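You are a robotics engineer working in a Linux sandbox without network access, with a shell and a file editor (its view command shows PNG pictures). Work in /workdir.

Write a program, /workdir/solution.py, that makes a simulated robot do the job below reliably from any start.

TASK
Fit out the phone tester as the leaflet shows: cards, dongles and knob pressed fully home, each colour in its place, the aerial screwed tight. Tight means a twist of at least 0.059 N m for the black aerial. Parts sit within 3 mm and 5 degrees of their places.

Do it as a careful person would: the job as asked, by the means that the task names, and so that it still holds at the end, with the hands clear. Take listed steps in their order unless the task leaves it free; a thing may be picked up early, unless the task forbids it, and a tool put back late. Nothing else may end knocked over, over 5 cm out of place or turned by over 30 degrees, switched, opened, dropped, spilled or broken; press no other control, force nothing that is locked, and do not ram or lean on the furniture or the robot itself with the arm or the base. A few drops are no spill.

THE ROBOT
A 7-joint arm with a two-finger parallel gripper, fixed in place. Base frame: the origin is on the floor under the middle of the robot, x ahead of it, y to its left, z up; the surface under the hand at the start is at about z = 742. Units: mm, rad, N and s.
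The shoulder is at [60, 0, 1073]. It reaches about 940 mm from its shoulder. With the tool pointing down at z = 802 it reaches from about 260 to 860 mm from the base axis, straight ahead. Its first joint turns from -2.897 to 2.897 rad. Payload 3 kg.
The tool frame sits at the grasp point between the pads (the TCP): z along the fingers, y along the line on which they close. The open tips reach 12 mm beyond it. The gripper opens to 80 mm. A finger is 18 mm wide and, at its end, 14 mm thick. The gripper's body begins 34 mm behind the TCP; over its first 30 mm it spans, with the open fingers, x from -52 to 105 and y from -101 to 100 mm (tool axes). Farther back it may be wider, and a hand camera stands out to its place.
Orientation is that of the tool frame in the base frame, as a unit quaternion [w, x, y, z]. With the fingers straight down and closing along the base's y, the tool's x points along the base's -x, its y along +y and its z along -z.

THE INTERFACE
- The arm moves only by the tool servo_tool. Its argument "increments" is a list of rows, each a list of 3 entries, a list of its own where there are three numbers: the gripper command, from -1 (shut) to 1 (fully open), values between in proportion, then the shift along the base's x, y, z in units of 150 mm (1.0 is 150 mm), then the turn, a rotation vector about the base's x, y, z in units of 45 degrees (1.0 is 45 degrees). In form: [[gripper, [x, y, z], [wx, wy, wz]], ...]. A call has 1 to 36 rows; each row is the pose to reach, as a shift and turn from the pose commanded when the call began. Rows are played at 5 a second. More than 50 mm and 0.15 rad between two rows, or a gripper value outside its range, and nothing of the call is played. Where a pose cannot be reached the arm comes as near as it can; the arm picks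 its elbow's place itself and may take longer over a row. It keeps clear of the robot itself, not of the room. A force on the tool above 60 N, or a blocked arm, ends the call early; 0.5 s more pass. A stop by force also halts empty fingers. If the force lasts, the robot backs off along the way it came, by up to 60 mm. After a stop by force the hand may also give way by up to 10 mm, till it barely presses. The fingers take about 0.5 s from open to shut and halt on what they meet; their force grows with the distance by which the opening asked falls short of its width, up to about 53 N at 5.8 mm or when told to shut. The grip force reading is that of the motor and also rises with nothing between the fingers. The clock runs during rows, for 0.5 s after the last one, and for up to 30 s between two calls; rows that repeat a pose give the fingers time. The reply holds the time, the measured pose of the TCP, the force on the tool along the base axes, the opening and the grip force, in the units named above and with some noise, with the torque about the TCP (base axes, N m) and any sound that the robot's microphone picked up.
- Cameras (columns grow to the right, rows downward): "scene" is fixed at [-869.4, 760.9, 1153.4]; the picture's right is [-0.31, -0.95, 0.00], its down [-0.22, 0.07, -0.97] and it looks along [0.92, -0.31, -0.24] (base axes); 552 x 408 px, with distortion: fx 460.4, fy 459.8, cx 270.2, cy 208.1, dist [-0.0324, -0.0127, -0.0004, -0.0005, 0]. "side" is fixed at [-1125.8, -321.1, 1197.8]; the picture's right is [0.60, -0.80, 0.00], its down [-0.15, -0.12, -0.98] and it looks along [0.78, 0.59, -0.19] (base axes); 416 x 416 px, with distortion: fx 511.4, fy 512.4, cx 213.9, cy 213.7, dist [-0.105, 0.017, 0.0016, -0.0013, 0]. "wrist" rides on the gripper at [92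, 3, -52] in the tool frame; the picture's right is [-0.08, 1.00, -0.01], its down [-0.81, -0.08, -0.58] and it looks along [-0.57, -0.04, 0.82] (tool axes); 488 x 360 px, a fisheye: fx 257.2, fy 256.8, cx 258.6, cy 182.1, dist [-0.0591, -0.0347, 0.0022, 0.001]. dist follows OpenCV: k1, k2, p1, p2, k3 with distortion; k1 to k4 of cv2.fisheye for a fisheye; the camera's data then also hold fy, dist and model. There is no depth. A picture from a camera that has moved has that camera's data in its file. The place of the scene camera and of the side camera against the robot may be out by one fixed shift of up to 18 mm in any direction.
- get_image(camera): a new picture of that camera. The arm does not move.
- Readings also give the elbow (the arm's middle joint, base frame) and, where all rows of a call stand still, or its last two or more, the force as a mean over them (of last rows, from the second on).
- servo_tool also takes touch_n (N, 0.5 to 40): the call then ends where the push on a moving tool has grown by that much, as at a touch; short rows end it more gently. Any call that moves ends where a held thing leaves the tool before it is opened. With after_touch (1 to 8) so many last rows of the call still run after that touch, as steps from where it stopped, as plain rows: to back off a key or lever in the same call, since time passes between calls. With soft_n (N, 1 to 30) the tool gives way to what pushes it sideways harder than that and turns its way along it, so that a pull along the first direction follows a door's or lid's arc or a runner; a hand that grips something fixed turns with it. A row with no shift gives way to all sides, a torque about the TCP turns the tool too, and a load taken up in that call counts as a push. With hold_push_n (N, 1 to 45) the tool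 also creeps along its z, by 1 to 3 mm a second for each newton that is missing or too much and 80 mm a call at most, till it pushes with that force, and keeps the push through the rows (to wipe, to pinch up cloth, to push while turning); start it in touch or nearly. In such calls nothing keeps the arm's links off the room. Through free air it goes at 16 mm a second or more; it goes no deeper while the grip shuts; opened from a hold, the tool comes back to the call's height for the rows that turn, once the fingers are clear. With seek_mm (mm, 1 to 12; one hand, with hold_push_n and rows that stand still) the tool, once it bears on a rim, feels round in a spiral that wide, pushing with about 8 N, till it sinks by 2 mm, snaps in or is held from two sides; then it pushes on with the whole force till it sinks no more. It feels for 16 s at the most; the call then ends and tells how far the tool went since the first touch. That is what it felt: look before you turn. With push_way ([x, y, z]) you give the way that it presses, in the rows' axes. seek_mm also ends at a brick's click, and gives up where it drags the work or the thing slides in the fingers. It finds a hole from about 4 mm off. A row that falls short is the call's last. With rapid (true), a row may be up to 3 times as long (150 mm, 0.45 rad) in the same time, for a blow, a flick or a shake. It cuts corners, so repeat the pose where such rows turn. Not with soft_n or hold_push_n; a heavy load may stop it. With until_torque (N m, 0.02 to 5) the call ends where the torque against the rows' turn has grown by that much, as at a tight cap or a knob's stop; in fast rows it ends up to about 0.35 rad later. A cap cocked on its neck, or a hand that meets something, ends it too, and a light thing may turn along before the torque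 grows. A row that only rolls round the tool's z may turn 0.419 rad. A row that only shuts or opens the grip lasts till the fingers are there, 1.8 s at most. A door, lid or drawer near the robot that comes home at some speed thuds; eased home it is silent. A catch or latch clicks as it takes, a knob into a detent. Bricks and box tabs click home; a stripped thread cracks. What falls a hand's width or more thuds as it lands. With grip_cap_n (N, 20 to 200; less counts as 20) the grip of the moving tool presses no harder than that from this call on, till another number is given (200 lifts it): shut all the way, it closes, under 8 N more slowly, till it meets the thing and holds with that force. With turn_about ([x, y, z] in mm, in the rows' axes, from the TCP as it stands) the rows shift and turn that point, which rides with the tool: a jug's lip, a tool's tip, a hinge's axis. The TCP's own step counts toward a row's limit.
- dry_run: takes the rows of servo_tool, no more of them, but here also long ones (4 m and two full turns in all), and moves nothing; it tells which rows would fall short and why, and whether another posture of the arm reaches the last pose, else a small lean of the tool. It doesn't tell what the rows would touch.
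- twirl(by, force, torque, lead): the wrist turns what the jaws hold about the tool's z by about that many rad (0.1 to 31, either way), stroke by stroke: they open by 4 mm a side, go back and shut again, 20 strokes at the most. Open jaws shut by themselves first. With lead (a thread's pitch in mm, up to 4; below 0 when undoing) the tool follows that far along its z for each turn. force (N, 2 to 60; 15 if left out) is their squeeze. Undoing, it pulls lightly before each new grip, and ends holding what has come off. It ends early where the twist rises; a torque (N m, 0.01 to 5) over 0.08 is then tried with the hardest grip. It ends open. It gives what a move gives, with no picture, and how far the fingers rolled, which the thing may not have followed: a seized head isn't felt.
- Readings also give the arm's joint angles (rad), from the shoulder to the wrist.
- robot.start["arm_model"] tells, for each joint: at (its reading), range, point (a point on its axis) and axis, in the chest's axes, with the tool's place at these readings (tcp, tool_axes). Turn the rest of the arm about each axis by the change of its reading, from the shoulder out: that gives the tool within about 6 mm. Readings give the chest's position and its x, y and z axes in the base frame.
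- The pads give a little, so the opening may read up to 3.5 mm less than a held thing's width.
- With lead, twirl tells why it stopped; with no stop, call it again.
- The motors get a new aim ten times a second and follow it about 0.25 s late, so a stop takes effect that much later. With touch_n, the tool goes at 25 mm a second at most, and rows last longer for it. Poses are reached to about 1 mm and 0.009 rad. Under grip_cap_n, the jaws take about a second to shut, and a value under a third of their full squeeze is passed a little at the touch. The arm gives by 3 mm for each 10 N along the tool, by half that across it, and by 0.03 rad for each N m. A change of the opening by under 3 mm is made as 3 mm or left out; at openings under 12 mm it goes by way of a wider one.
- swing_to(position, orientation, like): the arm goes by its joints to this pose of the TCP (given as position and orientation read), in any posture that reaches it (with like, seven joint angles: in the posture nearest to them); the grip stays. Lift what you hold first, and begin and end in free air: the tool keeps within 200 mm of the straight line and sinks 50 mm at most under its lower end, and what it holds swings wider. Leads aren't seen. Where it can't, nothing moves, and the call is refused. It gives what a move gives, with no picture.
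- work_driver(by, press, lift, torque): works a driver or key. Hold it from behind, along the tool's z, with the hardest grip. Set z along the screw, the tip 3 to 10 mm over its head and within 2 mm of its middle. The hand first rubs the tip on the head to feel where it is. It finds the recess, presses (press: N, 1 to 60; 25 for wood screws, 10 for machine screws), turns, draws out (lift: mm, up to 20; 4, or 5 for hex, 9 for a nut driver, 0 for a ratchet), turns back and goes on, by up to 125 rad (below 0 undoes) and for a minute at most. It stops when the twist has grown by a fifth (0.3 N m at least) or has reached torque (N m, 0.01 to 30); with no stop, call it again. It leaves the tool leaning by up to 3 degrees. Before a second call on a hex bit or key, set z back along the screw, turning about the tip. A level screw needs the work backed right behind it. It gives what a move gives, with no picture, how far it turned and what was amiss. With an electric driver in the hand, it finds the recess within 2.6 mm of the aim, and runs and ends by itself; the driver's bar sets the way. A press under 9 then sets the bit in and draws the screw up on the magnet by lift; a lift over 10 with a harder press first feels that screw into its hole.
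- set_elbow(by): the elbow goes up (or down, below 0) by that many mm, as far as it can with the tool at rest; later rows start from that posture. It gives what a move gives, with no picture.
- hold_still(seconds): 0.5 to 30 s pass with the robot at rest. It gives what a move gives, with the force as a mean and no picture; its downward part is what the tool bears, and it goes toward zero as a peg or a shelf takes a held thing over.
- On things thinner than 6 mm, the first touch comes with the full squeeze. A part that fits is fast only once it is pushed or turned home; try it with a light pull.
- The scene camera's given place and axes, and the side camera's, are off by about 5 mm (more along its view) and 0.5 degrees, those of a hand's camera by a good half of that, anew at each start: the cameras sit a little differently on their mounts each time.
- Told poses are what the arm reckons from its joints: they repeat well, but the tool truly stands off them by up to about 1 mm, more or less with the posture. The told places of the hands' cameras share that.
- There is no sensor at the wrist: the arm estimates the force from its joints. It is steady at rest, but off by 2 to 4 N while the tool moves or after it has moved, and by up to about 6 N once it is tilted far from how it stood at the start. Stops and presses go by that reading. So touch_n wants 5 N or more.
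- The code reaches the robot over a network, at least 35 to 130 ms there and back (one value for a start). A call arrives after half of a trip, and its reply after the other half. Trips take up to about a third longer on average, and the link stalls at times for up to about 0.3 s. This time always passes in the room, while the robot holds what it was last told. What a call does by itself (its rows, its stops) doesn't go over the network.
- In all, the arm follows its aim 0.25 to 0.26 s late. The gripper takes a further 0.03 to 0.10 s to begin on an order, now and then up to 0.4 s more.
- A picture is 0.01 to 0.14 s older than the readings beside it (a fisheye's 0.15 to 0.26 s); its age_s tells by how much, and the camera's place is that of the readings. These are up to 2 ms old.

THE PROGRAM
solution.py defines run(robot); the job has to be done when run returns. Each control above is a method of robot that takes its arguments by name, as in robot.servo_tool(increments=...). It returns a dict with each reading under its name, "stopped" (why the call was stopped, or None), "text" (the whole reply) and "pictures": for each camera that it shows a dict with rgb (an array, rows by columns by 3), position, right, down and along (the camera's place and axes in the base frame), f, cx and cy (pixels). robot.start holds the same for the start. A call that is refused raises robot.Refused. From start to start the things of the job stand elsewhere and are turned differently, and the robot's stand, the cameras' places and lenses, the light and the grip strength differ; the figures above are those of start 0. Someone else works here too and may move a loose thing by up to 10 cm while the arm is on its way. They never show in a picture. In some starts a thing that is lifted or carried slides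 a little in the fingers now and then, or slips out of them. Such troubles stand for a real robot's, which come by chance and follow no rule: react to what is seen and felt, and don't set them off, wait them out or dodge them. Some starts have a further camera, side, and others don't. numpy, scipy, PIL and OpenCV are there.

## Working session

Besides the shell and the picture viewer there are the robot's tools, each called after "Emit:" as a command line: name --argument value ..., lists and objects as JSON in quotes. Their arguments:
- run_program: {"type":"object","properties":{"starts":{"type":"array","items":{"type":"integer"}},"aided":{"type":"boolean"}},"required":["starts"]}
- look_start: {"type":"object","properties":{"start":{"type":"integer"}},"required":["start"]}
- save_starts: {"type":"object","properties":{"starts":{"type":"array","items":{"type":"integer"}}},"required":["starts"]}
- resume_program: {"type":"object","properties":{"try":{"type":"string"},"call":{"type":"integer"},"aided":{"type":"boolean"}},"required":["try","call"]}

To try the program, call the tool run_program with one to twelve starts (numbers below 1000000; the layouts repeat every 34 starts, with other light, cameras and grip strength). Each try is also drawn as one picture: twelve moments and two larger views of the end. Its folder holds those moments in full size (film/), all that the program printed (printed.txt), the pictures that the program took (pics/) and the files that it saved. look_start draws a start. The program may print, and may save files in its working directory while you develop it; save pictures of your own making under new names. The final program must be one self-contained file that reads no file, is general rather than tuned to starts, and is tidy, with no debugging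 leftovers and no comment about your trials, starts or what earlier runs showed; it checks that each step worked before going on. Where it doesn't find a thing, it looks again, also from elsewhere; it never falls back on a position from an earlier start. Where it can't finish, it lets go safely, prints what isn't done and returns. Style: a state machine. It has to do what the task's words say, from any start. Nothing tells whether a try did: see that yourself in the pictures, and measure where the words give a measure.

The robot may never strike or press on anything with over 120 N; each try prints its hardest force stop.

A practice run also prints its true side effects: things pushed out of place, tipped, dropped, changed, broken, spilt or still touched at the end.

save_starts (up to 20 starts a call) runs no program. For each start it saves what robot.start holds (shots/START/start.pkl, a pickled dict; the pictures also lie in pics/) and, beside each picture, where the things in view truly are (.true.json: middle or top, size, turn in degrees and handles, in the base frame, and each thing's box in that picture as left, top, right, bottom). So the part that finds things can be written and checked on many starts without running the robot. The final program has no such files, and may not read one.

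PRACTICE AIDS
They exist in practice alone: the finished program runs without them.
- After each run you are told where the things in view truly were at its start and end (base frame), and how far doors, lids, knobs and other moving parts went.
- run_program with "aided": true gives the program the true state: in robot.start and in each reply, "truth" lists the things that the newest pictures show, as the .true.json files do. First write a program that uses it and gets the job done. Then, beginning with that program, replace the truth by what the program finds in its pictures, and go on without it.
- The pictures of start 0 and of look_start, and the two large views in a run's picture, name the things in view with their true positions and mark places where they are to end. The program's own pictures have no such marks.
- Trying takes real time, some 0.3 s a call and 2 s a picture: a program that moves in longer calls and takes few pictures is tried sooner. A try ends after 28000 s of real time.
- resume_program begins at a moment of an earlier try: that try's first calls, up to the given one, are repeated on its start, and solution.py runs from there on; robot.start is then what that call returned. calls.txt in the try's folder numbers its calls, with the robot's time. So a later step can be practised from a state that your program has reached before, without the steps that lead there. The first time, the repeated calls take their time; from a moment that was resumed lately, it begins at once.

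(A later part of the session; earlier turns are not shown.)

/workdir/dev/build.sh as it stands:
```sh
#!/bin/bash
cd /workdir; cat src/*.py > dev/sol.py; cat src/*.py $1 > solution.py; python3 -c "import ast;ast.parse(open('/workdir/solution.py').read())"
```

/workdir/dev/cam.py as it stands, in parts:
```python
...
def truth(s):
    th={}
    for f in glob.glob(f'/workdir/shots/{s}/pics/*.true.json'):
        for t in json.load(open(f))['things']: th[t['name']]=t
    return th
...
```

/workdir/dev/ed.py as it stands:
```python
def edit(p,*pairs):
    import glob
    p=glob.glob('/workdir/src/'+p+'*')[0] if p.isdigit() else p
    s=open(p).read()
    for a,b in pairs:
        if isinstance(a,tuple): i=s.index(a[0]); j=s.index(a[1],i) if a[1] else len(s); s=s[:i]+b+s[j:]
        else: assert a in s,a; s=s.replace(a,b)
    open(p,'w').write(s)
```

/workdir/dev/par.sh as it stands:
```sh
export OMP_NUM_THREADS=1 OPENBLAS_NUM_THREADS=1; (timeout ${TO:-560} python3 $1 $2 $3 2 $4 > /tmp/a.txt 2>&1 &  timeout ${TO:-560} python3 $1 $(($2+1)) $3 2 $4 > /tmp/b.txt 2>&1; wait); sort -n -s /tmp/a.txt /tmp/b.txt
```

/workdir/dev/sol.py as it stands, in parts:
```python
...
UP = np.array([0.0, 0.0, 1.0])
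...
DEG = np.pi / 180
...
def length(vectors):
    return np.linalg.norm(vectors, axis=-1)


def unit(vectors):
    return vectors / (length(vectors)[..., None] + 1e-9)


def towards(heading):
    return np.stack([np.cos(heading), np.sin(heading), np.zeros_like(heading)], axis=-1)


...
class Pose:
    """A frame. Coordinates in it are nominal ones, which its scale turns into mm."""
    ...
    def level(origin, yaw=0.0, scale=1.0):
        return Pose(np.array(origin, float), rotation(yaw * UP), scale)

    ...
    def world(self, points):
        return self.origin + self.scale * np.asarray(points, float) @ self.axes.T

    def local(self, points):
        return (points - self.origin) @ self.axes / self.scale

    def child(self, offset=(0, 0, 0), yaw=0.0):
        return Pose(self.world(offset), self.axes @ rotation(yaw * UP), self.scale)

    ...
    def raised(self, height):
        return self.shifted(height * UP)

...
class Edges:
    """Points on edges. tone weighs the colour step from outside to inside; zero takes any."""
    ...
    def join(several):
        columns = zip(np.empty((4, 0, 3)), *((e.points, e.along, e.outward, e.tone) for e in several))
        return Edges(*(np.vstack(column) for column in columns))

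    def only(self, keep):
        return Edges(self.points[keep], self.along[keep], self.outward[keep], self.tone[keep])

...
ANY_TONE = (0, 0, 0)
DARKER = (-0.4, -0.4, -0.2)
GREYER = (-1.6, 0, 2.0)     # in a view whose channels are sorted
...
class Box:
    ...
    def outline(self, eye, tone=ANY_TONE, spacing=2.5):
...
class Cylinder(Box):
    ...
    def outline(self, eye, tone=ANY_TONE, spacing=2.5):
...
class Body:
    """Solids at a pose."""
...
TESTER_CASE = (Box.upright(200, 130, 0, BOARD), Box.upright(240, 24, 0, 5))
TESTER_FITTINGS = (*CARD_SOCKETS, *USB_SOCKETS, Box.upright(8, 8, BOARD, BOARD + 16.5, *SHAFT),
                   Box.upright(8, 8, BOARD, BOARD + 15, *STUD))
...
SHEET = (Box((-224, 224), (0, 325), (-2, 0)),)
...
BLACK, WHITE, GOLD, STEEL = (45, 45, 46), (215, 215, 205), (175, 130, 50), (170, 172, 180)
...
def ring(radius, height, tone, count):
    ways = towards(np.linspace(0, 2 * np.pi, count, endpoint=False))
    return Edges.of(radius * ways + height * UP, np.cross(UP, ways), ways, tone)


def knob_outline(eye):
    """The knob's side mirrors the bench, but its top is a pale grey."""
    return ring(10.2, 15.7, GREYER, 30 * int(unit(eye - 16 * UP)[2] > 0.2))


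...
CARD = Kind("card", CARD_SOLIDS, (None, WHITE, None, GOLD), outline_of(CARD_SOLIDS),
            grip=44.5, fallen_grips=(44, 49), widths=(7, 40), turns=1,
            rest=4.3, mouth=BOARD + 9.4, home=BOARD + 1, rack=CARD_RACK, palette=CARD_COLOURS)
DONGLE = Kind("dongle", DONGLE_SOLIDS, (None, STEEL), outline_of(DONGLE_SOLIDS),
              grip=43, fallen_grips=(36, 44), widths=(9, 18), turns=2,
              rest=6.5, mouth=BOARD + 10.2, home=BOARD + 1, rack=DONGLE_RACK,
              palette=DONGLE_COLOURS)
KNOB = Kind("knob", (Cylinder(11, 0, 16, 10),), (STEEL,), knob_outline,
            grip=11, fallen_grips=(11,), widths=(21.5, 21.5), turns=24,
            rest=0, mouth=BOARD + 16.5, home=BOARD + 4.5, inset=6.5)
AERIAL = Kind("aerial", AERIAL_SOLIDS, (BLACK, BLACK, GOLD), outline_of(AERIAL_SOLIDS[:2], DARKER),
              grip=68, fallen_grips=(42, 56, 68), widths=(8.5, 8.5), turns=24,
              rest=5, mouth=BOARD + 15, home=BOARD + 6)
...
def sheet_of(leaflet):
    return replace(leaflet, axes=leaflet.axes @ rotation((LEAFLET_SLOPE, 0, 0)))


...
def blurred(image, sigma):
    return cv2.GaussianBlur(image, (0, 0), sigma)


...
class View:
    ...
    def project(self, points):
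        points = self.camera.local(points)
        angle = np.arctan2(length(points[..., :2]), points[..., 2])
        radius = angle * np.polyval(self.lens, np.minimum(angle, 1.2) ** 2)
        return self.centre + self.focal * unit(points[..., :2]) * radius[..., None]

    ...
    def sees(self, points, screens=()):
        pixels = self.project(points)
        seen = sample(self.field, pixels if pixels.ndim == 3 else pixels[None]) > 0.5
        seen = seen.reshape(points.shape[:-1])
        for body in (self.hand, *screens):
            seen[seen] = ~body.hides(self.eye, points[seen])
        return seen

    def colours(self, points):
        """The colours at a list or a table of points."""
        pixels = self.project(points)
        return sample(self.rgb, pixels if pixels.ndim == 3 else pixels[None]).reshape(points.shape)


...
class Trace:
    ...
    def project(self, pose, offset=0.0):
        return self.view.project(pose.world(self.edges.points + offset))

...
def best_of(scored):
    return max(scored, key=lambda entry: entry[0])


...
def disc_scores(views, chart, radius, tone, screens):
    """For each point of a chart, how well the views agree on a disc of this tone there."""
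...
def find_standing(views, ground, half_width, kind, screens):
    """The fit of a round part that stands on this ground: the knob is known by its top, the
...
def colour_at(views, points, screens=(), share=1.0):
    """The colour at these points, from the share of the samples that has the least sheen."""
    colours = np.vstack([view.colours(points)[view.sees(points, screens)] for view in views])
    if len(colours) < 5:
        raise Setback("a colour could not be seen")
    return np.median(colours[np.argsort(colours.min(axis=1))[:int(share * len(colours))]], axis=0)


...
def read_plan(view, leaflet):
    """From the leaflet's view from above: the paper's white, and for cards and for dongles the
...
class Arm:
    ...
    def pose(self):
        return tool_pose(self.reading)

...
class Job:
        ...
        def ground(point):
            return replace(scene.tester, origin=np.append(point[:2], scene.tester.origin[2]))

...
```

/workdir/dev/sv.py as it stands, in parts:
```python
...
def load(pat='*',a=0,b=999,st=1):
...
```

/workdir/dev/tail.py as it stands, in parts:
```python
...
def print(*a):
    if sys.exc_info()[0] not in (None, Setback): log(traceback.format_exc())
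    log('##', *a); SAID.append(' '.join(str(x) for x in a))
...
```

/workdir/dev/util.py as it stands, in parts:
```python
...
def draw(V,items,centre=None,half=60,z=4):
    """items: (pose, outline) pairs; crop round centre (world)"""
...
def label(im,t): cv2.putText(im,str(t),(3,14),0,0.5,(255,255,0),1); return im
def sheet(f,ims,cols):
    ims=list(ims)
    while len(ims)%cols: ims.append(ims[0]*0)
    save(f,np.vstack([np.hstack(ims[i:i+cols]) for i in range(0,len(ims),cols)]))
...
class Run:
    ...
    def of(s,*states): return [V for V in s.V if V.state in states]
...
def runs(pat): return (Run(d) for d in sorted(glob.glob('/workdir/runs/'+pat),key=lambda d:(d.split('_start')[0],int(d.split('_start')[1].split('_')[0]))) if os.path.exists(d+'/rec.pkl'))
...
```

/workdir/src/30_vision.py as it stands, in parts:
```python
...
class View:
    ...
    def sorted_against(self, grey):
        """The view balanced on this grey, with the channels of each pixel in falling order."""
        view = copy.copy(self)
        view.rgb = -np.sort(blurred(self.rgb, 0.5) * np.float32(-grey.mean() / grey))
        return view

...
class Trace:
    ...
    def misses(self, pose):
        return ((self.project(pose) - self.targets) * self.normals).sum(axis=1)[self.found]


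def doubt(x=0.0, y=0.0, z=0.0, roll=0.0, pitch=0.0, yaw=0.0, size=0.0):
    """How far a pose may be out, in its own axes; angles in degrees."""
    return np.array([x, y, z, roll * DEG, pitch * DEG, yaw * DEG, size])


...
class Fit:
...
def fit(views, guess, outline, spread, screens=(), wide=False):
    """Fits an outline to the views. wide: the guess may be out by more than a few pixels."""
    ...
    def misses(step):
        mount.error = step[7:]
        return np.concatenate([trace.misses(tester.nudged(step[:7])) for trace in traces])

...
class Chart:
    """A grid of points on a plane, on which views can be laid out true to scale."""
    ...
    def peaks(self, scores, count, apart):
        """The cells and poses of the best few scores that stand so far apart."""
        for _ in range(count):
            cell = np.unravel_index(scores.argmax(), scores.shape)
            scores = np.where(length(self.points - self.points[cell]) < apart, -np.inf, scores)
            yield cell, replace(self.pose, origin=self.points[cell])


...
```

```bash
cd /workdir/dev; cat sv.py svcol.py; cat > t53.py <<'E'
from util import *
R=next(runs('031_start77')); Vs=R.of('SURVEY','INVENTORY')[:8]; c=np.array(R.truth0['knob']['centre'],float); T=R.tester
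print(T.local(c),T.scale)
white,_=read_plan(Vs[-1],R.leaflet); print(white)
G=[V.sorted_against(white*STEEL) for V in Vs]
scr=[Body(sheet_of(R.leaflet),SHEET),Body(T,TESTER_CASE),Body(T,TESTER_FITTINGS)]+[Body(R.racks[k.name],k.rack) for k in (CARD,DONGLE)]
P=Pose.level([*c[:2],T.origin[2]],0,T.scale)
f=fit(G,P,KNOB.outline,doubt(1.5,1.5),scr,wide=True); print(f.support,f.visible,f.pose.origin-P.origin,[(len(t.pixels),int((abs(t.misses(f.pose))<1).sum())) for t in f.traces])
g=find_standing(G,T,380,KNOB,scr); print(g.support,T.local(g.pose.origin))
sheet('/workdir/v/a.png',[draw(V,[],c,25,2.5) for V in Vs]+[draw(V,[(f.pose,KNOB.outline)],c,25,2.5) for V in Vs],8)
E
python3 t53.py; sed -n 1,92p ../src/30_vision.py | grep -A8 "def sorted_against"
```

```text
from util import *
def load(pat='*',a=0,b=999,st=1):
    for f in sorted(x for p in pat.split(',') for x in glob.glob(f'/workdir/dev/sv/{p}.pkl'))[a:b:st]:
        class C: pass
        C.T,C.L,C.racks,C.Vs,C.t=pickle.load(open(f,'rb')); C.name=os.path.basename(f)[:-4]
        for V in C.Vs: V.rgb=V.rgb.astype(np.float32); V.field=V.field.astype(np.float32)
        C.S=[Body(sheet_of(C.L),SHEET),Body(C.T,TESTER_CASE),Body(C.T,TESTER_FITTINGS)]
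        for k in (CARD,DONGLE): C.S+=[Body(C.racks[k.name],k.rack)]+[Body(C.racks[k.name].child((0,y,k.rest)),k.solids) for y in SEATS]
        yield C
# stores survey visits (7 survey views + plan view) in sv/
from util import *
os.makedirs('sv',exist_ok=True)
for R in runs(sys.argv[1]):
    if not R.tester or not R.leaflet or len(R.racks)<2: continue
    groups=[];cur=[]
    for V in R.V:
        if V.state=='LOCATE': cur=[]
        if V.state in('SURVEY','INVENTORY','READ'):
            cur.append(V)
            if V.state!='SURVEY': groups.append(cur); cur=[]
    for k,g in enumerate(groups):
        vs=[]
        for V in g:
            W=View.__new__(View); W.__dict__={k:getattr(V,k) for k in ('told','tool','mount','focal','centre','lens','hand')}; W.rgb=V.rgb.astype(np.uint8); W.field=V.field.astype(np.uint8); vs.append(W)
        if len(vs)>5 and 'knob' in R.truth0: pickle.dump((R.tester,R.leaflet,R.racks,vs,R.truth0),open(f"sv/{R.name.replace('start','')}_{k}.pkl",'wb'))
[ 53.55 112.68   7.78] 1.003846538543991
[228.51 204.02 191.34]
0.41333333333333333 225 [-1.12 -2.53  0.  ] [(30, 10), (30, 12), (30, 12), (15, 12), (30, 10), (30, 14), (30, 13), (30, 10)]
0.45714285714285713 [335.69 -63.26   0.  ]
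    def sorted_against(self, grey):
        """The view balanced on this grey, with the channels of each pixel in falling order."""
        view = copy.copy(self)
        view.rgb = -np.sort(blurred(self.rgb, 0.5) * np.float32(-grey.mean() / grey))
        return view

    def project(self, points):
        points = self.camera.local(points)
        angle = np.arctan2(length(points[..., :2]), points[..., 2])
```

View /workdir/v/a.png

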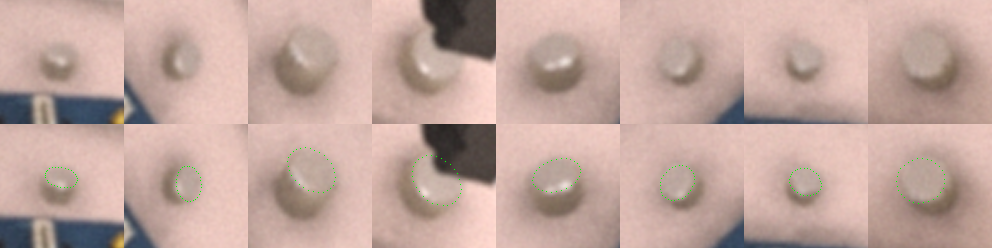

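```bash
cd /workdir/dev && python3 svcol.py '026*'; python3 svcol.py '031*'; rm -f sv/031_77_[3-9].pkl; ls sv | wc -l; cat > t54.py <<'E'
from sv import *
rows=[];ims=[]
for C in load('*_0'):
    try: white,_=read_plan(C.Vs[-1],C.L)
    except Exception as e: continue
    c=np.array(C.t['knob']['centre'],float); P=Pose.level([*c[:2],C.T.origin[2]],0,C.T.scale)
    top=colour_at(C.Vs,P.world(ring(5,16,ANY_TONE,12).points),C.S); b=colour_at(C.Vs,P.world(ring(26,0,ANY_TONE,24).points),C.S+[Body(P,KNOB.solids)])
    V=min((V for V in C.Vs if V.sees(c[None]+8*UP,C.S)[0]),key=lambda V:length(V.eye-c)); W=copy.copy(V); W.rgb=np.clip(V.rgb/white*220,0,255)
    rows.append((float(np.ptp(b/white)),C.name,top/white,b/white,label(draw(W,[],c,25,1.6),C.name[4:-2])))
rows.sort(key=lambda r:r[0]); A=np.array([r[2] for r in rows]); print(len(rows),A.mean(0),A.mean(1).std(),(A/A.mean(1,keepdims=True)).std(0),A.mean(1).min(),A.mean(1).max())
for r in rows[:14]: print(r[1],r[2],r[3])
sheet('/workdir/v/a.png',[r[4] for r in rows],12)
E
python3 t54.py
```

```text
60
54 [0.99 1.01 1.06] 0.17655966 [0.02 0.01 0.03] 0.7111749 1.400783
026_58_0 [1.25 1.34 1.48] [1.03 1.01 1.02]
031_70_0 [0.76 0.76 0.77] [0.71 0.68 0.68]
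026_57_0 [1.12 1.16 1.24] [0.93 0.89 0.89]
031_73_0 [1.25 1.29 1.35] [0.86 0.83 0.82]
024_19_0 [0.78 0.78 0.79] [0.71 0.71 0.67]
031_77_0 [0.82 0.82 0.82] [0.92 0.88 0.9 ]
025_10_0 [0.84 0.85 0.88] [0.84 0.84 0.79]
024_21_0 [0.84 0.86 0.87] [0.83 0.82 0.78]
025_27_0 [1.04 1.07 1.1 ] [1.06 1.01 1.01]
031_69_0 [0.85 0.85 0.89] [0.84 0.78 0.79]
031_99_0 [1.15 1.2  1.29] [0.78 0.76 0.73]
025_32_0 [0.85 0.88 0.93] [0.79 0.79 0.74]
024_18_0 [1.03 1.09 1.18] [0.97 0.92 0.92]
026_37_0 [1.02 1.02 1.1 ] [0.99 0.94 0.99]
```

View /workdir/v/a.png

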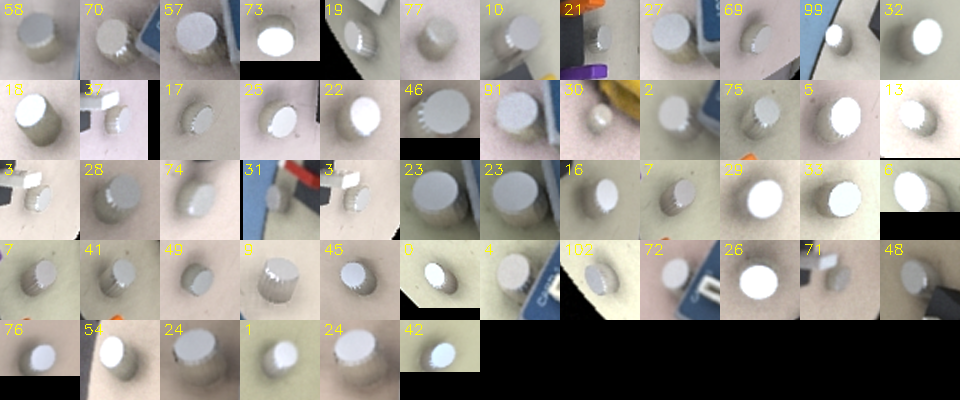

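```bash
cd /workdir/dev && sed -n 1,92p ../src/30_vision.py | grep -B1 -A8 "def edge_strength"; cat > t55.py <<'E'
from sv import *
BR=(0.3,0.3,0.4)
def parts(eye):
    rim=knob_outline(eye); near=rim.outward@eye>11
    sil=KNOB.solids[0].outline(eye,DARKER); low=sil.points[:,2]<15.9
    return dict(far=rim.only(~near),near=rim.only(near),side=sil.only(low),fard=replace(rim.only(~near),tone=rim.tone[~near]*0+DARKER),fara=replace(rim.only(~near),tone=rim.tone[~near]*0),nears=replace(rim.only(near),tone=rim.tone[near]*0+(-1,0,1.7)))
O=['far near','far near side','fard nears side','fara nears side','nears side']
out={}
for C in load('*',*map(int,sys.argv[1:4])):
    try: white,_=read_plan(C.Vs[-1],C.L)
    except Exception as e: continue
    c=np.array(C.t['knob']['centre'],float); G=[V.sorted_against(white*STEEL) for V in C.Vs]; cands=[]
    for j,(h,r,tone) in enumerate(((16,10.2,GREYER),(8,11,DARKER))):
        s=disc_scores(G,Chart(C.T.child(h*UP),380,380,2),r,tone,C.S)
        for k,(cell,P) in enumerate(Chart(C.T,380,380,2).peaks(s,4,15)):
            fs=[fit(G,P,lambda eye:Edges.join(parts(eye)[n] for n in o.split()),doubt(1.5,1.5),C.S,wide=True) for o in O]
            cands.append((j,k,s[cell],length((P.origin-c)[:2]),C.T.local(P.origin),[(f.support,length((f.pose.origin-c)[:2]),f.visible) for f in fs]))
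    pickle.dump(cands,open(f'/tmp/k_{C.name}.pkl','wb'))
E
TO=570 bash par.sh t55.py 0 99; cat > t56.py <<'E'
from util import *
D={f[7:-4]:pickle.load(open(f,'rb')) for f in sorted(glob.glob('/tmp/k_*.pkl'))}; print(len(D))
for j in (0,1): print('rank',j,Counter(next((c[1] for c in v if c[0]==j and c[3]<6),9) for v in D.values()))
print([ (n,[(c[0],c[1]) for c in v if c[3]<6]) for n,v in D.items() if not any(c[0]==0 and c[1]==0 and c[3]<6 for c in v)])
for i,o in enumerate(['far near','far near side','fard nears side','fara nears side','nears side']):
    r=sorted((round(max([c[5][i][0] for c in v if c[5][i][1]<6],default=0)-max([c[5][i][0] for c in v if c[5][i][1]>=6]),2).item(),n[1:]) for n,v in D.items())
    T=np.array([max([c[5][i] for c in v if c[5][i][1]<6],default=(0,9,0)) for v in D.values()])
    print(o,'| sup',np.percentile(T[:,0],[0,10,50]),'err',np.percentile(T[:,1],[50,90,100]),'false',np.percentile([max([c[5][i][0] for c in v if c[5][i][1]>=6]) for v in D.values()],[50,90,100]),*r[:5])
E
python3 t56.py
```

```text
def edge_strength(step, tone):
    """How well colour steps from outside to inside agree with the tones that are expected."""
    return np.where(tone.any(axis=-1), (step * tone).sum(axis=-1), length(step) / 1.5)


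Traceback (most recent call last):
  File "/workdir/dev/t55.py", line 16, in <module>
    fs=[fit(G,P,lambda eye:Edges.join(parts(eye)[n] for n in o.split()),doubt(1.5,1.5),C.S,wide=True) for o in O]
        ~~~^^^^^^^^^^^^^^^^^^^^^^^^^^^^^^^^^^^^^^^^^^^^^^^^^^^^^^^^^^^^^^^^^^^^^^^^^^^^^^^^^^^^^^^^^^
  File "/workdir/dev/sol.py", line 651, in fit
    pose = guess.nudged(search(views, guess, outline, spread, screens)) if wide else guess
                        ~~~~~~^^^^^^^^^^^^^^^^^^^^^^^^^^^^^^^^^^^^^^^^
  File "/workdir/dev/sol.py", line 639, in search
    traces = traces_of(views, guess, outline, screens)
  File "/workdir/dev/sol.py", line 634, in traces_of
    return [trace for trace in traces if len(trace.pixels)]
                               ^^^^^^
  File "/workdir/dev/sol.py", line 633, in <genexpr>
    traces = (Trace(view, pose, outline, screens) for view in views)
              ~~~~~^^^^^^^^^^^^^^^^^^^^^^^^^^^^^^
  File "/workdir/dev/sol.py", line 560, in __init__
    self.view, self.edges = view, edges.only(view.sees(pose.world(edges.points), screens))
                                             ~~~~~~~~~^^^^^^^^^^^^^^^^^^^^^^^^^^^^^^^^^^^
  File "/workdir/dev/sol.py", line 537, in sees
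    seen = sample(self.field, pixels if pixels.ndim == 3 else pixels[None]) > 0.5
           ~~~~~~^^^^^^^^^^^^^^^^^^^^^^^^^^^^^^^^^^^^^^^^^^^^^^^^^^^^^^^^^^
  File "/workdir/dev/sol.py", line 482, in sample
    return cv2.remap(image, np.ascontiguousarray(pixels, np.float32), None, cv2.INTER_LINEAR)
           ~~~~~~~~~^^^^^^^^^^^^^^^^^^^^^^^^^^^^^^^^^^^^^^^^^^^^^^^^^^^^^^^^^^^^^^^^^^^^^^^^^
cv2.error: OpenCV(4.12.0) /io/opencv/modules/imgproc/src/imgwarp.cpp:1703: error: (-215:Assertion failed) !_map1.empty() in function 'remap'

Traceback (most recent call last):
  File "/workdir/dev/t55.py", line 16, in <module>
    fs=[fit(G,P,lambda eye:Edges.join(parts(eye)[n] for n in o.split()),doubt(1.5,1.5),C.S,wide=True) for o in O]
        ~~~^^^^^^^^^^^^^^^^^^^^^^^^^^^^^^^^^^^^^^^^^^^^^^^^^^^^^^^^^^^^^^^^^^^^^^^^^^^^^^^^^^^^^^^^^^
  File "/workdir/dev/sol.py", line 654, in fit
    traces = [trace.snap(reach) for trace in traces_of(views, pose, outline, screens)]
                                             ~~~~~~~~~^^^^^^^^^^^^^^^^^^^^^^^^^^^^^^^
  File "/workdir/dev/sol.py", line 634, in traces_of
    return [trace for trace in traces if len(trace.pixels)]
                               ^^^^^^
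  File "/workdir/dev/sol.py", line 633, in <genexpr>
    traces = (Trace(view, pose, outline, screens) for view in views)
              ~~~~~^^^^^^^^^^^^^^^^^^^^^^^^^^^^^^
  File "/workdir/dev/sol.py", line 560, in __init__
    self.view, self.edges = view, edges.only(view.sees(pose.world(edges.points), screens))
                                             ~~~~~~~~~^^^^^^^^^^^^^^^^^^^^^^^^^^^^^^^^^^^
  File "/workdir/dev/sol.py", line 537, in sees
    seen = sample(self.field, pixels if pixels.ndim == 3 else pixels[None]) > 0.5
           ~~~~~~^^^^^^^^^^^^^^^^^^^^^^^^^^^^^^^^^^^^^^^^^^^^^^^^^^^^^^^^^^
  File "/workdir/dev/sol.py", line 482, in sample
    return cv2.remap(image, np.ascontiguousarray(pixels, np.float32), None, cv2.INTER_LINEAR)
           ~~~~~~~~~^^^^^^^^^^^^^^^^^^^^^^^^^^^^^^^^^^^^^^^^^^^^^^^^^^^^^^^^^^^^^^^^^^^^^^^^^
cv2.error: OpenCV(4.12.0) /io/opencv/modules/imgproc/src/imgwarp.cpp:1703: error: (-215:Assertion failed) !_map1.empty() in function 'remap'

2
rank 0 Counter({0: 2})
rank 1 Counter({9: 2})
[]
far near | sup [0.89 0.89 0.9 ] err [0.78 0.97 1.02] false [0.52 0.53 0.53] (0.35, '19_23_0') (0.41, '19_24_0')
far near side | sup [0.55 0.56 0.58] err [0.7  1.01 1.08] false [0.57 0.76 0.81] (-0.2, '19_23_0') (0.21, '19_24_0')
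fard nears side | sup [0.   0.01 0.06] err [7.37 8.67 9.  ] false [0.38 0.43 0.44] (-0.44, '19_24_0') (-0.19, '19_23_0')
fara nears side | sup [0.5  0.52 0.58] err [0.96 1.27 1.34] false [0.34 0.35 0.35] (0.15, '19_24_0') (0.33, '19_23_0')
nears side | sup [0.32 0.34 0.43] err [1.18 1.55 1.64] false [0.36 0.36 0.36] (-0.03, '19_24_0') (0.17, '19_23_0')
```

```bash
cd /workdir/dev && sed -n 1,90p ../src/30_vision.py | grep -v "^$" | sed -n 4,22p; sed -n 1,90p ../src/30_vision.py | grep -A12 "def sees"
```

```text
def tool_pose(reading):
    w, x, y, z = reading["orientation"]
    return Pose(np.array(reading["position"], float), Rotation.from_quat([x, y, z, w]).as_matrix())
def told_camera(picture):
    axes = np.array([picture["right"], picture["down"], picture["along"]], float).T
    return Pose(np.array(picture["position"], float), Rotation.from_matrix(axes).as_matrix())
def blurred(image, sigma):
    return cv2.GaussianBlur(image, (0, 0), sigma)
def sample(image, pixels):
    """The image's values at these (column, row) places, which form a table."""
    return cv2.remap(image, np.ascontiguousarray(pixels, np.float32), None, cv2.INTER_LINEAR)
class Mount:
    """How far the wrist camera sits off its told place, as a step for Pose.nudged."""
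    def __init__(self):
        self.error = np.zeros(7)
class View:
    """A picture of the wrist camera, with the hand as it stood."""
    def __init__(self, picture, tool, opening, mount):
        self.rgb = np.asarray(picture["rgb"], np.float32)
    def sees(self, points, screens=()):
        pixels = self.project(points)
        seen = sample(self.field, pixels if pixels.ndim == 3 else pixels[None]) > 0.5
        seen = seen.reshape(points.shape[:-1])
        for body in (self.hand, *screens):
            seen[seen] = ~body.hides(self.eye, points[seen])
        return seen

    def colours(self, points):
        """The colours at a list or a table of points."""
        pixels = self.project(points)
        return sample(self.rgb, pixels if pixels.ndim == 3 else pixels[None]).reshape(points.shape)
```

```bash
cd /workdir/dev && python3 - <<'E'
from ed import edit
edit('30',
(('def sample(image, pixels):','class Mount:'),'''def sample(image, pixels):
    """The image's values at a list or a table of (column, row) places."""
    table = np.ascontiguousarray(pixels if pixels.ndim == 3 else pixels[None], np.float32)
    values = cv2.remap(image, table, None, cv2.INTER_LINEAR) if table.size else table
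    return values.reshape(pixels.shape[:-1] + image.shape[2:])


'''),
("""        pixels = self.project(points)
        seen = sample(self.field, pixels if pixels.ndim == 3 else pixels[None]) > 0.5
        seen = seen.reshape(points.shape[:-1])
""","""        seen = sample(self.field, self.project(points)) > 0.5
"""),
('''        """The colours at a list or a table of points."""
        pixels = self.project(points)
        return sample(self.rgb, pixels if pixels.ndim == 3 else pixels[None]).reshape(points.shape)
''','''        return sample(self.rgb, self.project(points))
'''))
E
cd .. && dev/build.sh dev/tail.py; cd dev; TO=570 bash par.sh t55.py 0 99 | tail -5; python3 t56.py
```

```text
60
rank 0 Counter({0: 59, 2: 1})
rank 1 Counter({9: 60})
[('031_77_1', [(0, 2)])]
far near | sup [0.39 0.76 0.89] err [1.01 2.11 2.88] false [0.46 0.69 0.94] (-0.09, '26_42_0') (-0.05, '31_77_0') (-0.04, '31_77_1') (0.09, '24_17_0') (0.12, '31_72_0')
far near side | sup [0.49 0.57 0.72] err [0.77 1.68 2.31] false [0.43 0.81 1.  ] (-0.2, '19_23_0') (-0.18, '26_42_0') (-0.17, '20_3_0') (-0.16, '19_3_0') (-0.16, '25_6_0')
fard nears side | sup [0.   0.   0.51] err [1.28 9.   9.  ] false [0.35 0.76 0.95] (-0.66, '31_73_0') (-0.6, '20_24_0') (-0.49, '21_2_0') (-0.44, '19_24_0') (-0.37, '21_22_0')
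fara nears side | sup [0.5  0.59 0.71] err [0.86 1.79 2.31] false [0.39 0.74 0.95] (-0.32, '21_2_0') (-0.2, '20_3_0') (-0.19, '26_37_0') (-0.1, '19_24_2') (-0.05, '26_41_0')
nears side | sup [0.   0.5  0.66] err [0.92 1.74 9.  ] false [0.38 0.6  0.78] (-0.39, '24_19_0') (-0.27, '19_24_2') (-0.26, '20_24_0') (-0.23, '19_24_1') (-0.11, '31_73_0')
```

```bash
cd /workdir/dev && cat > t56.py <<'E'
from util import *
D={f[7:-4]:[c for c in pickle.load(open(f,'rb')) if c[0]==0] for f in sorted(glob.glob('/tmp/k_*.pkl'))}
print('disc',sorted((round(max(c[2] for c in v if c[3]<6),2).item(),round(max(c[2] for c in v if c[3]>6),2).item(),n) for n,v in D.items())[:8])
for w in (0,1):
  for i,o in enumerate(['far near','far near side','fard nears side','fara nears side','nears side']):
    if i in (2,4): continue
    m=lambda c:c[5][i][0]*c[5][i][2]/(c[5][i][2]+20)+w*c[2]
    r=sorted((round(max([m(c) for c in v if c[5][i][1]<6],default=0)-max([m(c) for c in v if c[5][i][1]>=6]),2).item(),n[1:]) for n,v in D.items())
    T=np.array([max([m(c) for c in v if c[5][i][1]<6],default=0) for v in D.values()])
    print(o,'| sup',np.sort(T)[[0,1,2,3,30]],'false',np.percentile([max([m(c) for c in v if c[5][i][1]>=6]) for v in D.values()],[50,90,100]),*r[:4])
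for n in ('031_77_0','031_77_1','024_17_0'): print(n,[(c[4][:2].round(),round(float(c[2]),2),round(float(c[5][3][0]),2),c[5][3][2]) for c in D[n]])
E
python3 t56.py
```

```text
disc [(0.32, 0.32, '031_77_0'), (0.35, 0.34, '031_77_2'), (0.35, 0.4, '031_77_1'), (0.37, 0.33, '026_37_0'), (0.39, 0.35, '031_91_0'), (0.4, 0.37, '026_58_0'), (0.41, 0.32, '024_21_0'), (0.45, 0.33, '024_18_0')]
far near | sup [0.36 0.38 0.45 0.62 0.79] false [0.35 0.4  0.44] (-0.02, '31_77_1') (-0.0, '31_77_0') (0.12, '31_77_2') (0.23, '24_18_0')
far near side | sup [0.47 0.49 0.52 0.53 0.67] false [0.33 0.4  0.45] (0.16, '31_77_0') (0.18, '31_91_0') (0.2, '31_77_1') (0.21, '19_23_0')
fara nears side | sup [0.48 0.5  0.5  0.52 0.67] false [0.32 0.37 0.45] (0.15, '19_24_1') (0.19, '19_24_2') (0.2, '21_2_0') (0.21, '19_24_0')
far near | sup [0.7  0.71 0.8  0.99 1.37] false [0.73 0.79 0.82] (-0.03, '31_77_1') (-0.0, '31_77_0') (0.12, '31_77_2') (0.32, '26_37_0')
far near side | sup [0.79 0.84 0.88 0.93 1.26] false [0.7  0.78 0.83] (0.16, '31_77_0') (0.16, '31_77_1') (0.21, '31_77_2') (0.25, '31_91_0')
fara nears side | sup [0.91 0.92 0.99 0.99 1.23] false [0.69 0.77 0.84] (0.25, '31_77_1') (0.28, '31_77_0') (0.33, '26_37_0') (0.33, '26_58_0')
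031_77_0 [(array([ 52., 110.]), 0.32, 0.61, 427), (array([336., -62.]), 0.32, 0.32, 237), (array([344.,  52.]), 0.31, 0.32, 344), (array([336.,  16.]), 0.3, 0.16, 333)]
031_77_1 [(array([346., -28.]), 0.4, 0.27, 252), (array([334., -62.]), 0.39, 0.3, 248), (array([ 52., 110.]), 0.35, 0.6, 443), (array([312., -40.]), 0.33, 0.32, 274)]
024_17_0 [(array([ 180., -164.]), 0.53, 0.84, 277), (array([332., -42.]), 0.36, 0.38, 285), (array([108.,  -6.]), 0.33, 0.43, 135), (array([356., -64.]), 0.33, 0.31, 194)]
```

```bash
cd /workdir/dev && cat > t57.py <<'E'
from sv import *
def ds(views,chart,radius,tones,screens,wid=2):
    tot=np.zeros((len(tones),2,*chart.points.shape[:2])); wt=np.full((2,*chart.points.shape[:2]),8.)
    for view in views:
        rgb=blurred(view.colours(chart.points),.7); seen=view.sees(chart.points,screens); to=(view.eye-chart.points)@chart.pose.axes
        for way in towards(np.arange(0,360,22.5)*DEG):
            inner,outer=(np.round(-way[1::-1]/chart.cell*(radius+s)).astype(int) for s in (-2,wid))
            d=np.roll(rgb,inner,(0,1))-np.roll(rgb,outer,(0,1)); cnt=np.roll(seen,outer,(0,1)); near=to@way>0
            m=np.array([cnt&near,cnt&~near]); wt+=m
            for i,t in enumerate(tones):
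                s=d@np.float32(t) if any(t) else length(d)/1.5
                tot[i]+=m*s/(abs(s)+10)
    return np.float16(tot/wt)
for C in load('*',*map(int,sys.argv[1:4])):
    white,_=read_plan(C.Vs[-1],C.L)
    c=np.array(C.t['knob']['centre'],float); G=[V.sorted_against(white*STEEL) for V in C.Vs]
    ch=Chart(C.T,380,380,2)
    A=ds(G,Chart(C.T.child(16*UP),380,380,2),10.2,(GREYER,(-1,0,1.7),ANY_TONE),C.S); B=ds(G,ch,11,(DARKER,),C.S,4)
    pickle.dump((A,B,length((ch.points-c)[...,:2]).astype(np.float16)),open(f'/tmp/d_{C.name}.pkl','wb'))
E
TO=570 bash par.sh t57.py 0 99 | tail -5; cat > t58.py <<'E'
from util import *
D={f[8:-4]:pickle.load(open(f,'rb')) for f in sorted(glob.glob('/tmp/d_*.pkl'))}
for e in ['(A[0,0]+A[0,1])/2','A[1,0]','(A[1,0]+B[0,0])/2','(A[0,0]+A[0,1]+B[0,0])/3','(A[1,0]+A[2,1]+B[0,0])/3','np.minimum(A[1,0],B[0,0])','(A[0,0]+B[0,0])/2','(A[0,0]+A[0,1]/2+B[0,0])/2.5','(A[0,0]+A[0,1]+2*B[0,0])/4']:
    r=[]
    for n,(A,B,d) in D.items():
        A,B=np.float32(A),np.float32(B); s=eval(e); r.append((round(float(s[d<5].max()-s[d>15].max()),2),round(float(s[d<5].max()),2),n))
    r.sort(); print(e,*r[:5],r[30][:2])
E
python3 t58.py
```

```text
(A[0,0]+A[0,1])/2 (-0.05, 0.35, '31_77_1') (-0.01, 0.31, '31_77_0') (0.01, 0.35, '31_77_2') (0.03, 0.39, '31_91_0') (0.03, 0.4, '26_58_0') (0.19, 0.54)
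A[1,0] (0.05, 0.49, '21_0_0') (0.07, 0.48, '31_77_1') (0.09, 0.49, '26_37_0') (0.09, 0.5, '31_77_0') (0.1, 0.48, '31_77_2') (0.19, 0.63)
(A[1,0]+B[0,0])/2 (-0.2, 0.34, '20_24_0') (-0.2, 0.35, '19_24_0') (-0.2, 0.39, '26_58_0') (-0.19, 0.28, '25_26_0') (-0.16, 0.37, '19_24_1') (0.05, 0.52)
(A[0,0]+A[0,1]+B[0,0])/3 (-0.08, 0.41, '19_24_0') (-0.07, 0.3, '26_58_0') (-0.07, 0.41, '20_24_0') (-0.04, 0.43, '19_24_1') (-0.01, 0.38, '25_26_0') (0.13, 0.47)
(A[1,0]+A[2,1]+B[0,0])/3 (-0.1, 0.44, '19_24_0') (-0.09, 0.44, '20_24_0') (-0.07, 0.46, '19_24_1') (-0.07, 0.47, '26_58_0') (-0.06, 0.4, '25_26_0') (0.07, 0.51)
np.minimum(A[1,0],B[0,0]) (-0.38, 0.05, '20_24_0') (-0.37, 0.06, '19_24_0') (-0.31, 0.04, '25_26_0') (-0.28, 0.12, '19_24_1') (-0.28, 0.25, '26_58_0') (0.12, 0.55)
(A[0,0]+B[0,0])/2 (-0.21, 0.35, '26_58_0') (-0.2, 0.33, '19_24_0') (-0.2, 0.33, '20_24_0') (-0.2, 0.35, '19_24_1') (-0.17, 0.26, '25_26_0') (0.06, 0.56)
(A[0,0]+A[0,1]/2+B[0,0])/2.5 (-0.15, 0.36, '19_24_0') (-0.14, 0.31, '26_58_0') (-0.14, 0.36, '20_24_0') (-0.12, 0.39, '19_24_1') (-0.07, 0.41, '19_24_2') (0.12, 0.52)
(A[0,0]+A[0,1]+2*B[0,0])/4 (-0.24, 0.3, '19_24_0') (-0.23, 0.3, '20_24_0') (-0.19, 0.33, '19_24_1') (-0.17, 0.25, '25_26_0') (-0.17, 0.27, '26_58_0') (0.08, 0.6)
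```

```bash
cd /workdir/dev && sed -i "s/^for e in .*/for e in ['A[1,0]','(A[1,0]+A[0,1]*.3)\/1.3','(A[1,0]+A[2,1]*.5)\/1.5','(A[1,0]+A[2,1])\/2','(A[1,0]+abs(A[1,1])*.5)\/1.5','(A[1,0]+A[1,1]*.3)\/1.3','A[0,0]','(A[0,0]+A[0,1]*.3)\/1.3']:/" t58.py; python3 t58.py
cat > t59.py <<'E'
from util import *
import sv
PALER=(-1,0,1.7)
def parts(eye):
    rim=knob_outline(eye); near=rim.outward@eye>11; tn=lambda e,t:replace(e,tone=e.tone*0+t)
    sil=KNOB.solids[0].outline(eye,DARKER); low=(sil.points[:,2]<15.9)
    return dict(far=rim.only(~near),near=rim.only(near),side=sil.only(low),fara=tn(rim.only(~near),0),nears=tn(rim.only(near),PALER),fars=tn(rim.only(~near),PALER),flank=sil.only(low&(sil.points[:,2]>4)))
O=['far near','fara nears','far nears','fara nears flank','nears']
ol=lambda o:lambda eye:Edges.join(parts(eye)[n] for n in o.split())
res={}
def rep(k):
    for o in O:
        v=np.array(res[k,o]); print(k,o,len(v),'sup',np.sort(v[:,0])[[0,1,3,len(v)//2,-2,-1]],'err',np.percentile(v[:,1],[50,90,100]))
if sys.argv[1]=='0':
    for C in sv.load('*'):
        white,_=read_plan(C.Vs[-1],C.L); c=np.array(C.t['knob']['centre'],float); G=[V.sorted_against(white*STEEL) for V in C.Vs]
        for o in O:
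            f=fit(G,Pose.level([c[0]+1,c[1]-1,C.T.origin[2]],0,C.T.scale),ol(o),doubt(1.5,1.5),C.S,wide=True); res.setdefault(('sv',o),[]).append((f.support,length((f.pose.origin-c)[:2])))
            F=[fit(G,C.T.child(q[4]),ol(o),doubt(1.5,1.5),C.S,wide=True) for q in pickle.load(open(f'/tmp/k_{C.name}.pkl','rb')) if q[0]==0 and q[3]>10]
            res.setdefault(('false',o),[]).append((max(f.support*min(f.visible/60,1) for f in F),0))
    rep('sv'); rep('false')
else:
    for R in itertools.chain(runs('02[4-6]*'),runs('031*')):
        V=next((V for V in R.of('PICK') if V.part=='knob'),None)
        if V is None or 'knob' not in V.truth: continue
        c=np.array(V.truth['knob']['centre'],float); G=[V.sorted_against(V.paints[0])]
        H=[W.sorted_against(V.paints[0]) for W in R.of('CHECK')]; E=[W.sorted_against(V.paints[0]) for W in R.of('SURVEY')[2:5]]
        for o in O:
            f=fit(G,Pose.level([c[0]+1,c[1]-1,R.tester.origin[2]],0,R.tester.scale),ol(o),doubt(1.5,1.5),V.bodies,wide=True); res.setdefault(('hover',o),[]).append((f.support if f.visible>10 else 1,length((f.pose.origin-c)[:2])))
            if H: res.setdefault(('home',o),[]).append((fit(H,V.home,ol(o),doubt(.5,.5,.5),[b for b in R.of('CHECK')[0].bodies if b.solids not in (TESTER_FITTINGS,KNOB.solids)],wide=True).support,0))
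            res.setdefault(('bare',o),[]).append((fit(E,V.home.raised(6),ol(o),doubt(.5,.5,3),wide=True).support,0))
    rep('hover'); rep('home'); rep('bare')
E
bash par.sh t59.py 0 2
```

```text
A[1,0] (0.05, 0.49, '21_0_0') (0.07, 0.48, '31_77_1') (0.09, 0.49, '26_37_0') (0.09, 0.5, '31_77_0') (0.1, 0.48, '31_77_2') (0.19, 0.63)
(A[1,0]+A[0,1]*.3)/1.3 (0.03, 0.42, '31_77_1') (0.06, 0.41, '31_77_0') (0.08, 0.41, '31_77_2') (0.11, 0.45, '26_37_0') (0.12, 0.49, '21_0_0') (0.23, 0.53)
(A[1,0]+A[2,1]*.5)/1.5 (0.05, 0.45, '31_77_1') (0.06, 0.46, '26_37_0') (0.06, 0.46, '31_77_0') (0.07, 0.46, '31_77_2') (0.09, 0.48, '24_21_0') (0.2, 0.58)
(A[1,0]+A[2,1])/2 (0.03, 0.44, '26_37_0') (0.04, 0.44, '31_77_1') (0.04, 0.45, '31_77_0') (0.05, 0.44, '26_41_0') (0.05, 0.46, '24_21_0') (0.19, 0.59)
(A[1,0]+abs(A[1,1])*.5)/1.5 (-0.02, 0.34, '31_77_1') (0.04, 0.33, '31_77_2') (0.05, 0.36, '31_77_0') (0.1, 0.5, '19_7_0') (0.11, 0.42, '26_37_0') (0.24, 0.57)
(A[1,0]+A[1,1]*.3)/1.3 (-0.0, 0.37, '31_77_1') (0.03, 0.36, '31_77_0') (0.05, 0.36, '31_77_2') (0.11, 0.44, '26_37_0') (0.11, 0.46, '21_0_0') (0.23, 0.6)
A[0,0] (0.0, 0.48, '26_58_0') (0.01, 0.44, '26_37_0') (0.04, 0.49, '31_77_1') (0.04, 0.5, '31_70_0') (0.06, 0.5, '31_77_0') (0.14, 0.59)
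(A[0,0]+A[0,1]*.3)/1.3 (0.0, 0.43, '31_77_1') (0.04, 0.4, '26_37_0') (0.04, 0.41, '31_77_0') (0.04, 0.43, '26_58_0') (0.07, 0.42, '31_77_2') (0.18, 0.56)
sv far near 60 sup [0.39 0.42 0.68 0.89 0.99 1.  ] err [1.03 2.14 2.79]
sv fara nears 60 sup [0.52 0.6  0.66 0.86 0.97 1.  ] err [1.03 1.92 2.47]
sv far nears 60 sup [0.4  0.42 0.67 0.88 0.98 1.  ] err [0.97 2.05 2.71]
sv fara nears flank 60 sup [0.47 0.55 0.57 0.71 0.83 0.85] err [1.05 1.98 2.65]
sv nears 60 sup [0.66 0.66 0.72 0.85 1.   1.  ] err [1.17 2.06 3.05]
false far near 60 sup [0.   0.   0.12 0.42 0.52 0.55] err [0. 0. 0.]
false fara nears 60 sup [0.   0.   0.   0.43 0.59 0.61] err [0. 0. 0.]
false far nears 60 sup [0.   0.   0.   0.4  0.5  0.53] err [0. 0. 0.]
false fara nears flank 60 sup [0.   0.   0.13 0.38 0.47 0.52] err [0. 0. 0.]
false nears 60 sup [0.   0.   0.   0.32 0.47 0.52] err [0. 0. 0.]
hover far near 33 sup [0.33 0.4  0.47 0.63 0.87 0.93] err [1.45 2.18 2.47]
hover fara nears 33 sup [0.37 0.4  0.47 0.57 0.73 0.77] err [1.28 2.13 2.33]
hover far nears 33 sup [0.37 0.43 0.47 0.6  0.77 0.87] err [1.35 2.09 2.34]
hover fara nears flank 33 sup [0.3  0.33 0.33 0.42 0.65 0.7 ] err [1.42 2.14 2.32]
hover nears 33 sup [0.4  0.47 0.6  0.73 1.   1.  ] err [1.84 2.28 2.4 ]
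home far near 10 sup [0.7  0.78 0.79 0.83 0.9  0.91] err [0. 0. 0.]
home fara nears 10 sup [0.72 0.84 0.88 0.92 0.94 0.98] err [0. 0. 0.]
home far nears 10 sup [0.75 0.84 0.87 0.88 0.97 0.98] err [0. 0. 0.]
home fara nears flank 10 sup [0.55 0.64 0.68 0.7  0.74 0.74] err [0. 0. 0.]
home nears 10 sup [0.71 0.74 0.79 0.83 0.95 0.95] err [0. 0. 0.]
bare far near 33 sup [0.09 0.09 0.11 0.16 0.23 0.27] err [0. 0. 0.]
bare fara nears 33 sup [0.14 0.16 0.16 0.22 0.3  0.34] err [0. 0. 0.]
bare far nears 33 sup [0.08 0.1  0.13 0.18 0.24 0.24] err [0. 0. 0.]
bare fara nears flank 33 sup [0.12 0.12 0.12 0.17 0.24 0.27] err [0. 0. 0.]
bare nears 33 sup [0.1  0.16 0.19 0.25 0.38 0.39] err [0. 0. 0.]
```

```bash
cd /workdir/dev && cat t44.py; python3 - <<'E'
from ed import edit
edit('10',("GREYER = (-1.6, 0, 2.0)     # in a view whose channels are sorted","PALER = (-1.0, 0, 1.7)      # in a view whose channels are sorted"))
edit('20',(('def knob_outline(eye):','CARD_SOLIDS ='),'''def knob_outline(eye):
    """The near rim of the knob's top, which may look like the bench but is paler than its side."""
    rim = ring(10.2, 15.7, PALER, 44 * int(unit(eye - 16 * UP)[2] > 0.2))
    return rim.only(rim.outward @ eye > 11)


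'''))
edit('40',(('def disc_scores(','COLOUR_BINS ='),'''def disc_scores(views, chart, radius, tone, screens, far_weight=1.0):
    """For each point of a chart, how well the views agree on a disc of this tone there."""
    total, weight = 0.0, 8 * (1 + far_weight)
    for view in views:
        image = blurred(view.colours(chart.points) @ np.float32(tone), 0.7)
        seen, to_eye = view.sees(chart.points, screens), (view.eye - chart.points) @ chart.pose.axes
        for way in towards(np.arange(0, 360, 22.5) * DEG):
            inner, outer = (np.round(-way[1::-1] * (radius + side) / chart.cell).astype(int) for side in (-2, 2))
            step = np.roll(image, inner, (0, 1)) - np.roll(image, outer, (0, 1))
            counts = np.roll(seen, outer, (0, 1)) * np.where(to_eye @ way > 0, 1, far_weight)
            total, weight = total + counts * step / (np.abs(step) + 10), weight + counts
    return total / weight


def find_standing(views, ground, half_width, kind, screens):
    """The fit of a round part that stands on this ground: the knob is known by its top's near
    rim, the aerial as a pile of dark discs."""
    def chart(height):
        return Chart(ground.child(height * UP), half_width, half_width, 2)

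    scores = (disc_scores(views, chart(KNOB.top), 10.2, PALER, screens, 0.1) if kind is KNOB else
              sum(disc_scores(views, chart(height), 4.5, DARKER, screens) / 4 for height in (20, 35, 50, 65)))
    fits = [(scores[cell], fit(views, rough, kind.outline, doubt(1.5, 1.5), screens, wide=True))
            for cell, rough in chart(0).peaks(scores, 5, 15)]
    return best_of((2 * score + found.support, found) for score, found in fits)[1]


'''))
E
cd .. && dev/build.sh dev/tail.py; cd dev; cat > t60.py <<'E'
from sv import *
for C in load('*',*map(int,sys.argv[1:4])):
    white,_=read_plan(C.Vs[-1],C.L); G=[V.sorted_against(white*STEEL) for V in C.Vs]; o=[]
    for k,vs in ((KNOB,G),(AERIAL,C.Vs)):
        f=find_standing(vs,C.T.child(k.rest*UP),380,k,C.S); e=length((f.pose.origin-C.t[k.name]['centre'])[:2])
        if e>2.5 or f.support<.72: o.append('%s %.2f e%.1f'%(k.name,f.support,e))
    if o: print(C.name,*o)
E
bash par.sh t60.py 0 99
```

```text
from fv import *
for C in load('*knob',*map(int,sys.argv[1:4])):
    o=[]
    for vs,g,hw in [(C.Vs[:3],C.part.pose.origin,160),(C.close,C.c,65)]:
        part=C.part
        s=fit([part.contrasted(view) for view in vs], part.home.pose.raised(part.home.depth / 2),KNOB.outline, doubt(0.5, 0.5, 3),[body for body in C.B if body.solids is not TESTER_FITTINGS], wide=True).support
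        m,P=find_knob(vs,C.g(g),hw,C.part,C.B,C.seats); o.append('e%.0f t%.0f m%.2f s%.2f'%(C.err(P),P.tilt/DEG,m,s))
    print(C.name[1:-5],C.t['tilt'],' | '.join(o),flush=True)
019_24_1 aerial 0.70 e0.3
021_1_0 aerial 0.62 e0.9
021_2_0 aerial 0.67 e0.9
024_16_0 aerial 0.66 e0.7
024_18_0 aerial 0.69 e0.9
024_19_0 knob 0.95 e3.0
025_29_0 aerial 0.71 e0.2
025_31_0 aerial 0.71 e0.9
026_41_0 knob 0.71 e1.4
031_70_0 aerial 0.65 e1.0
031_77_1 knob 0.65 e2.2 aerial 0.69 e1.0
031_71_0 aerial 0.59 e1.1
031_77_0 knob 0.70 e2.8
031_77_2 knob 0.69 e2.3
```

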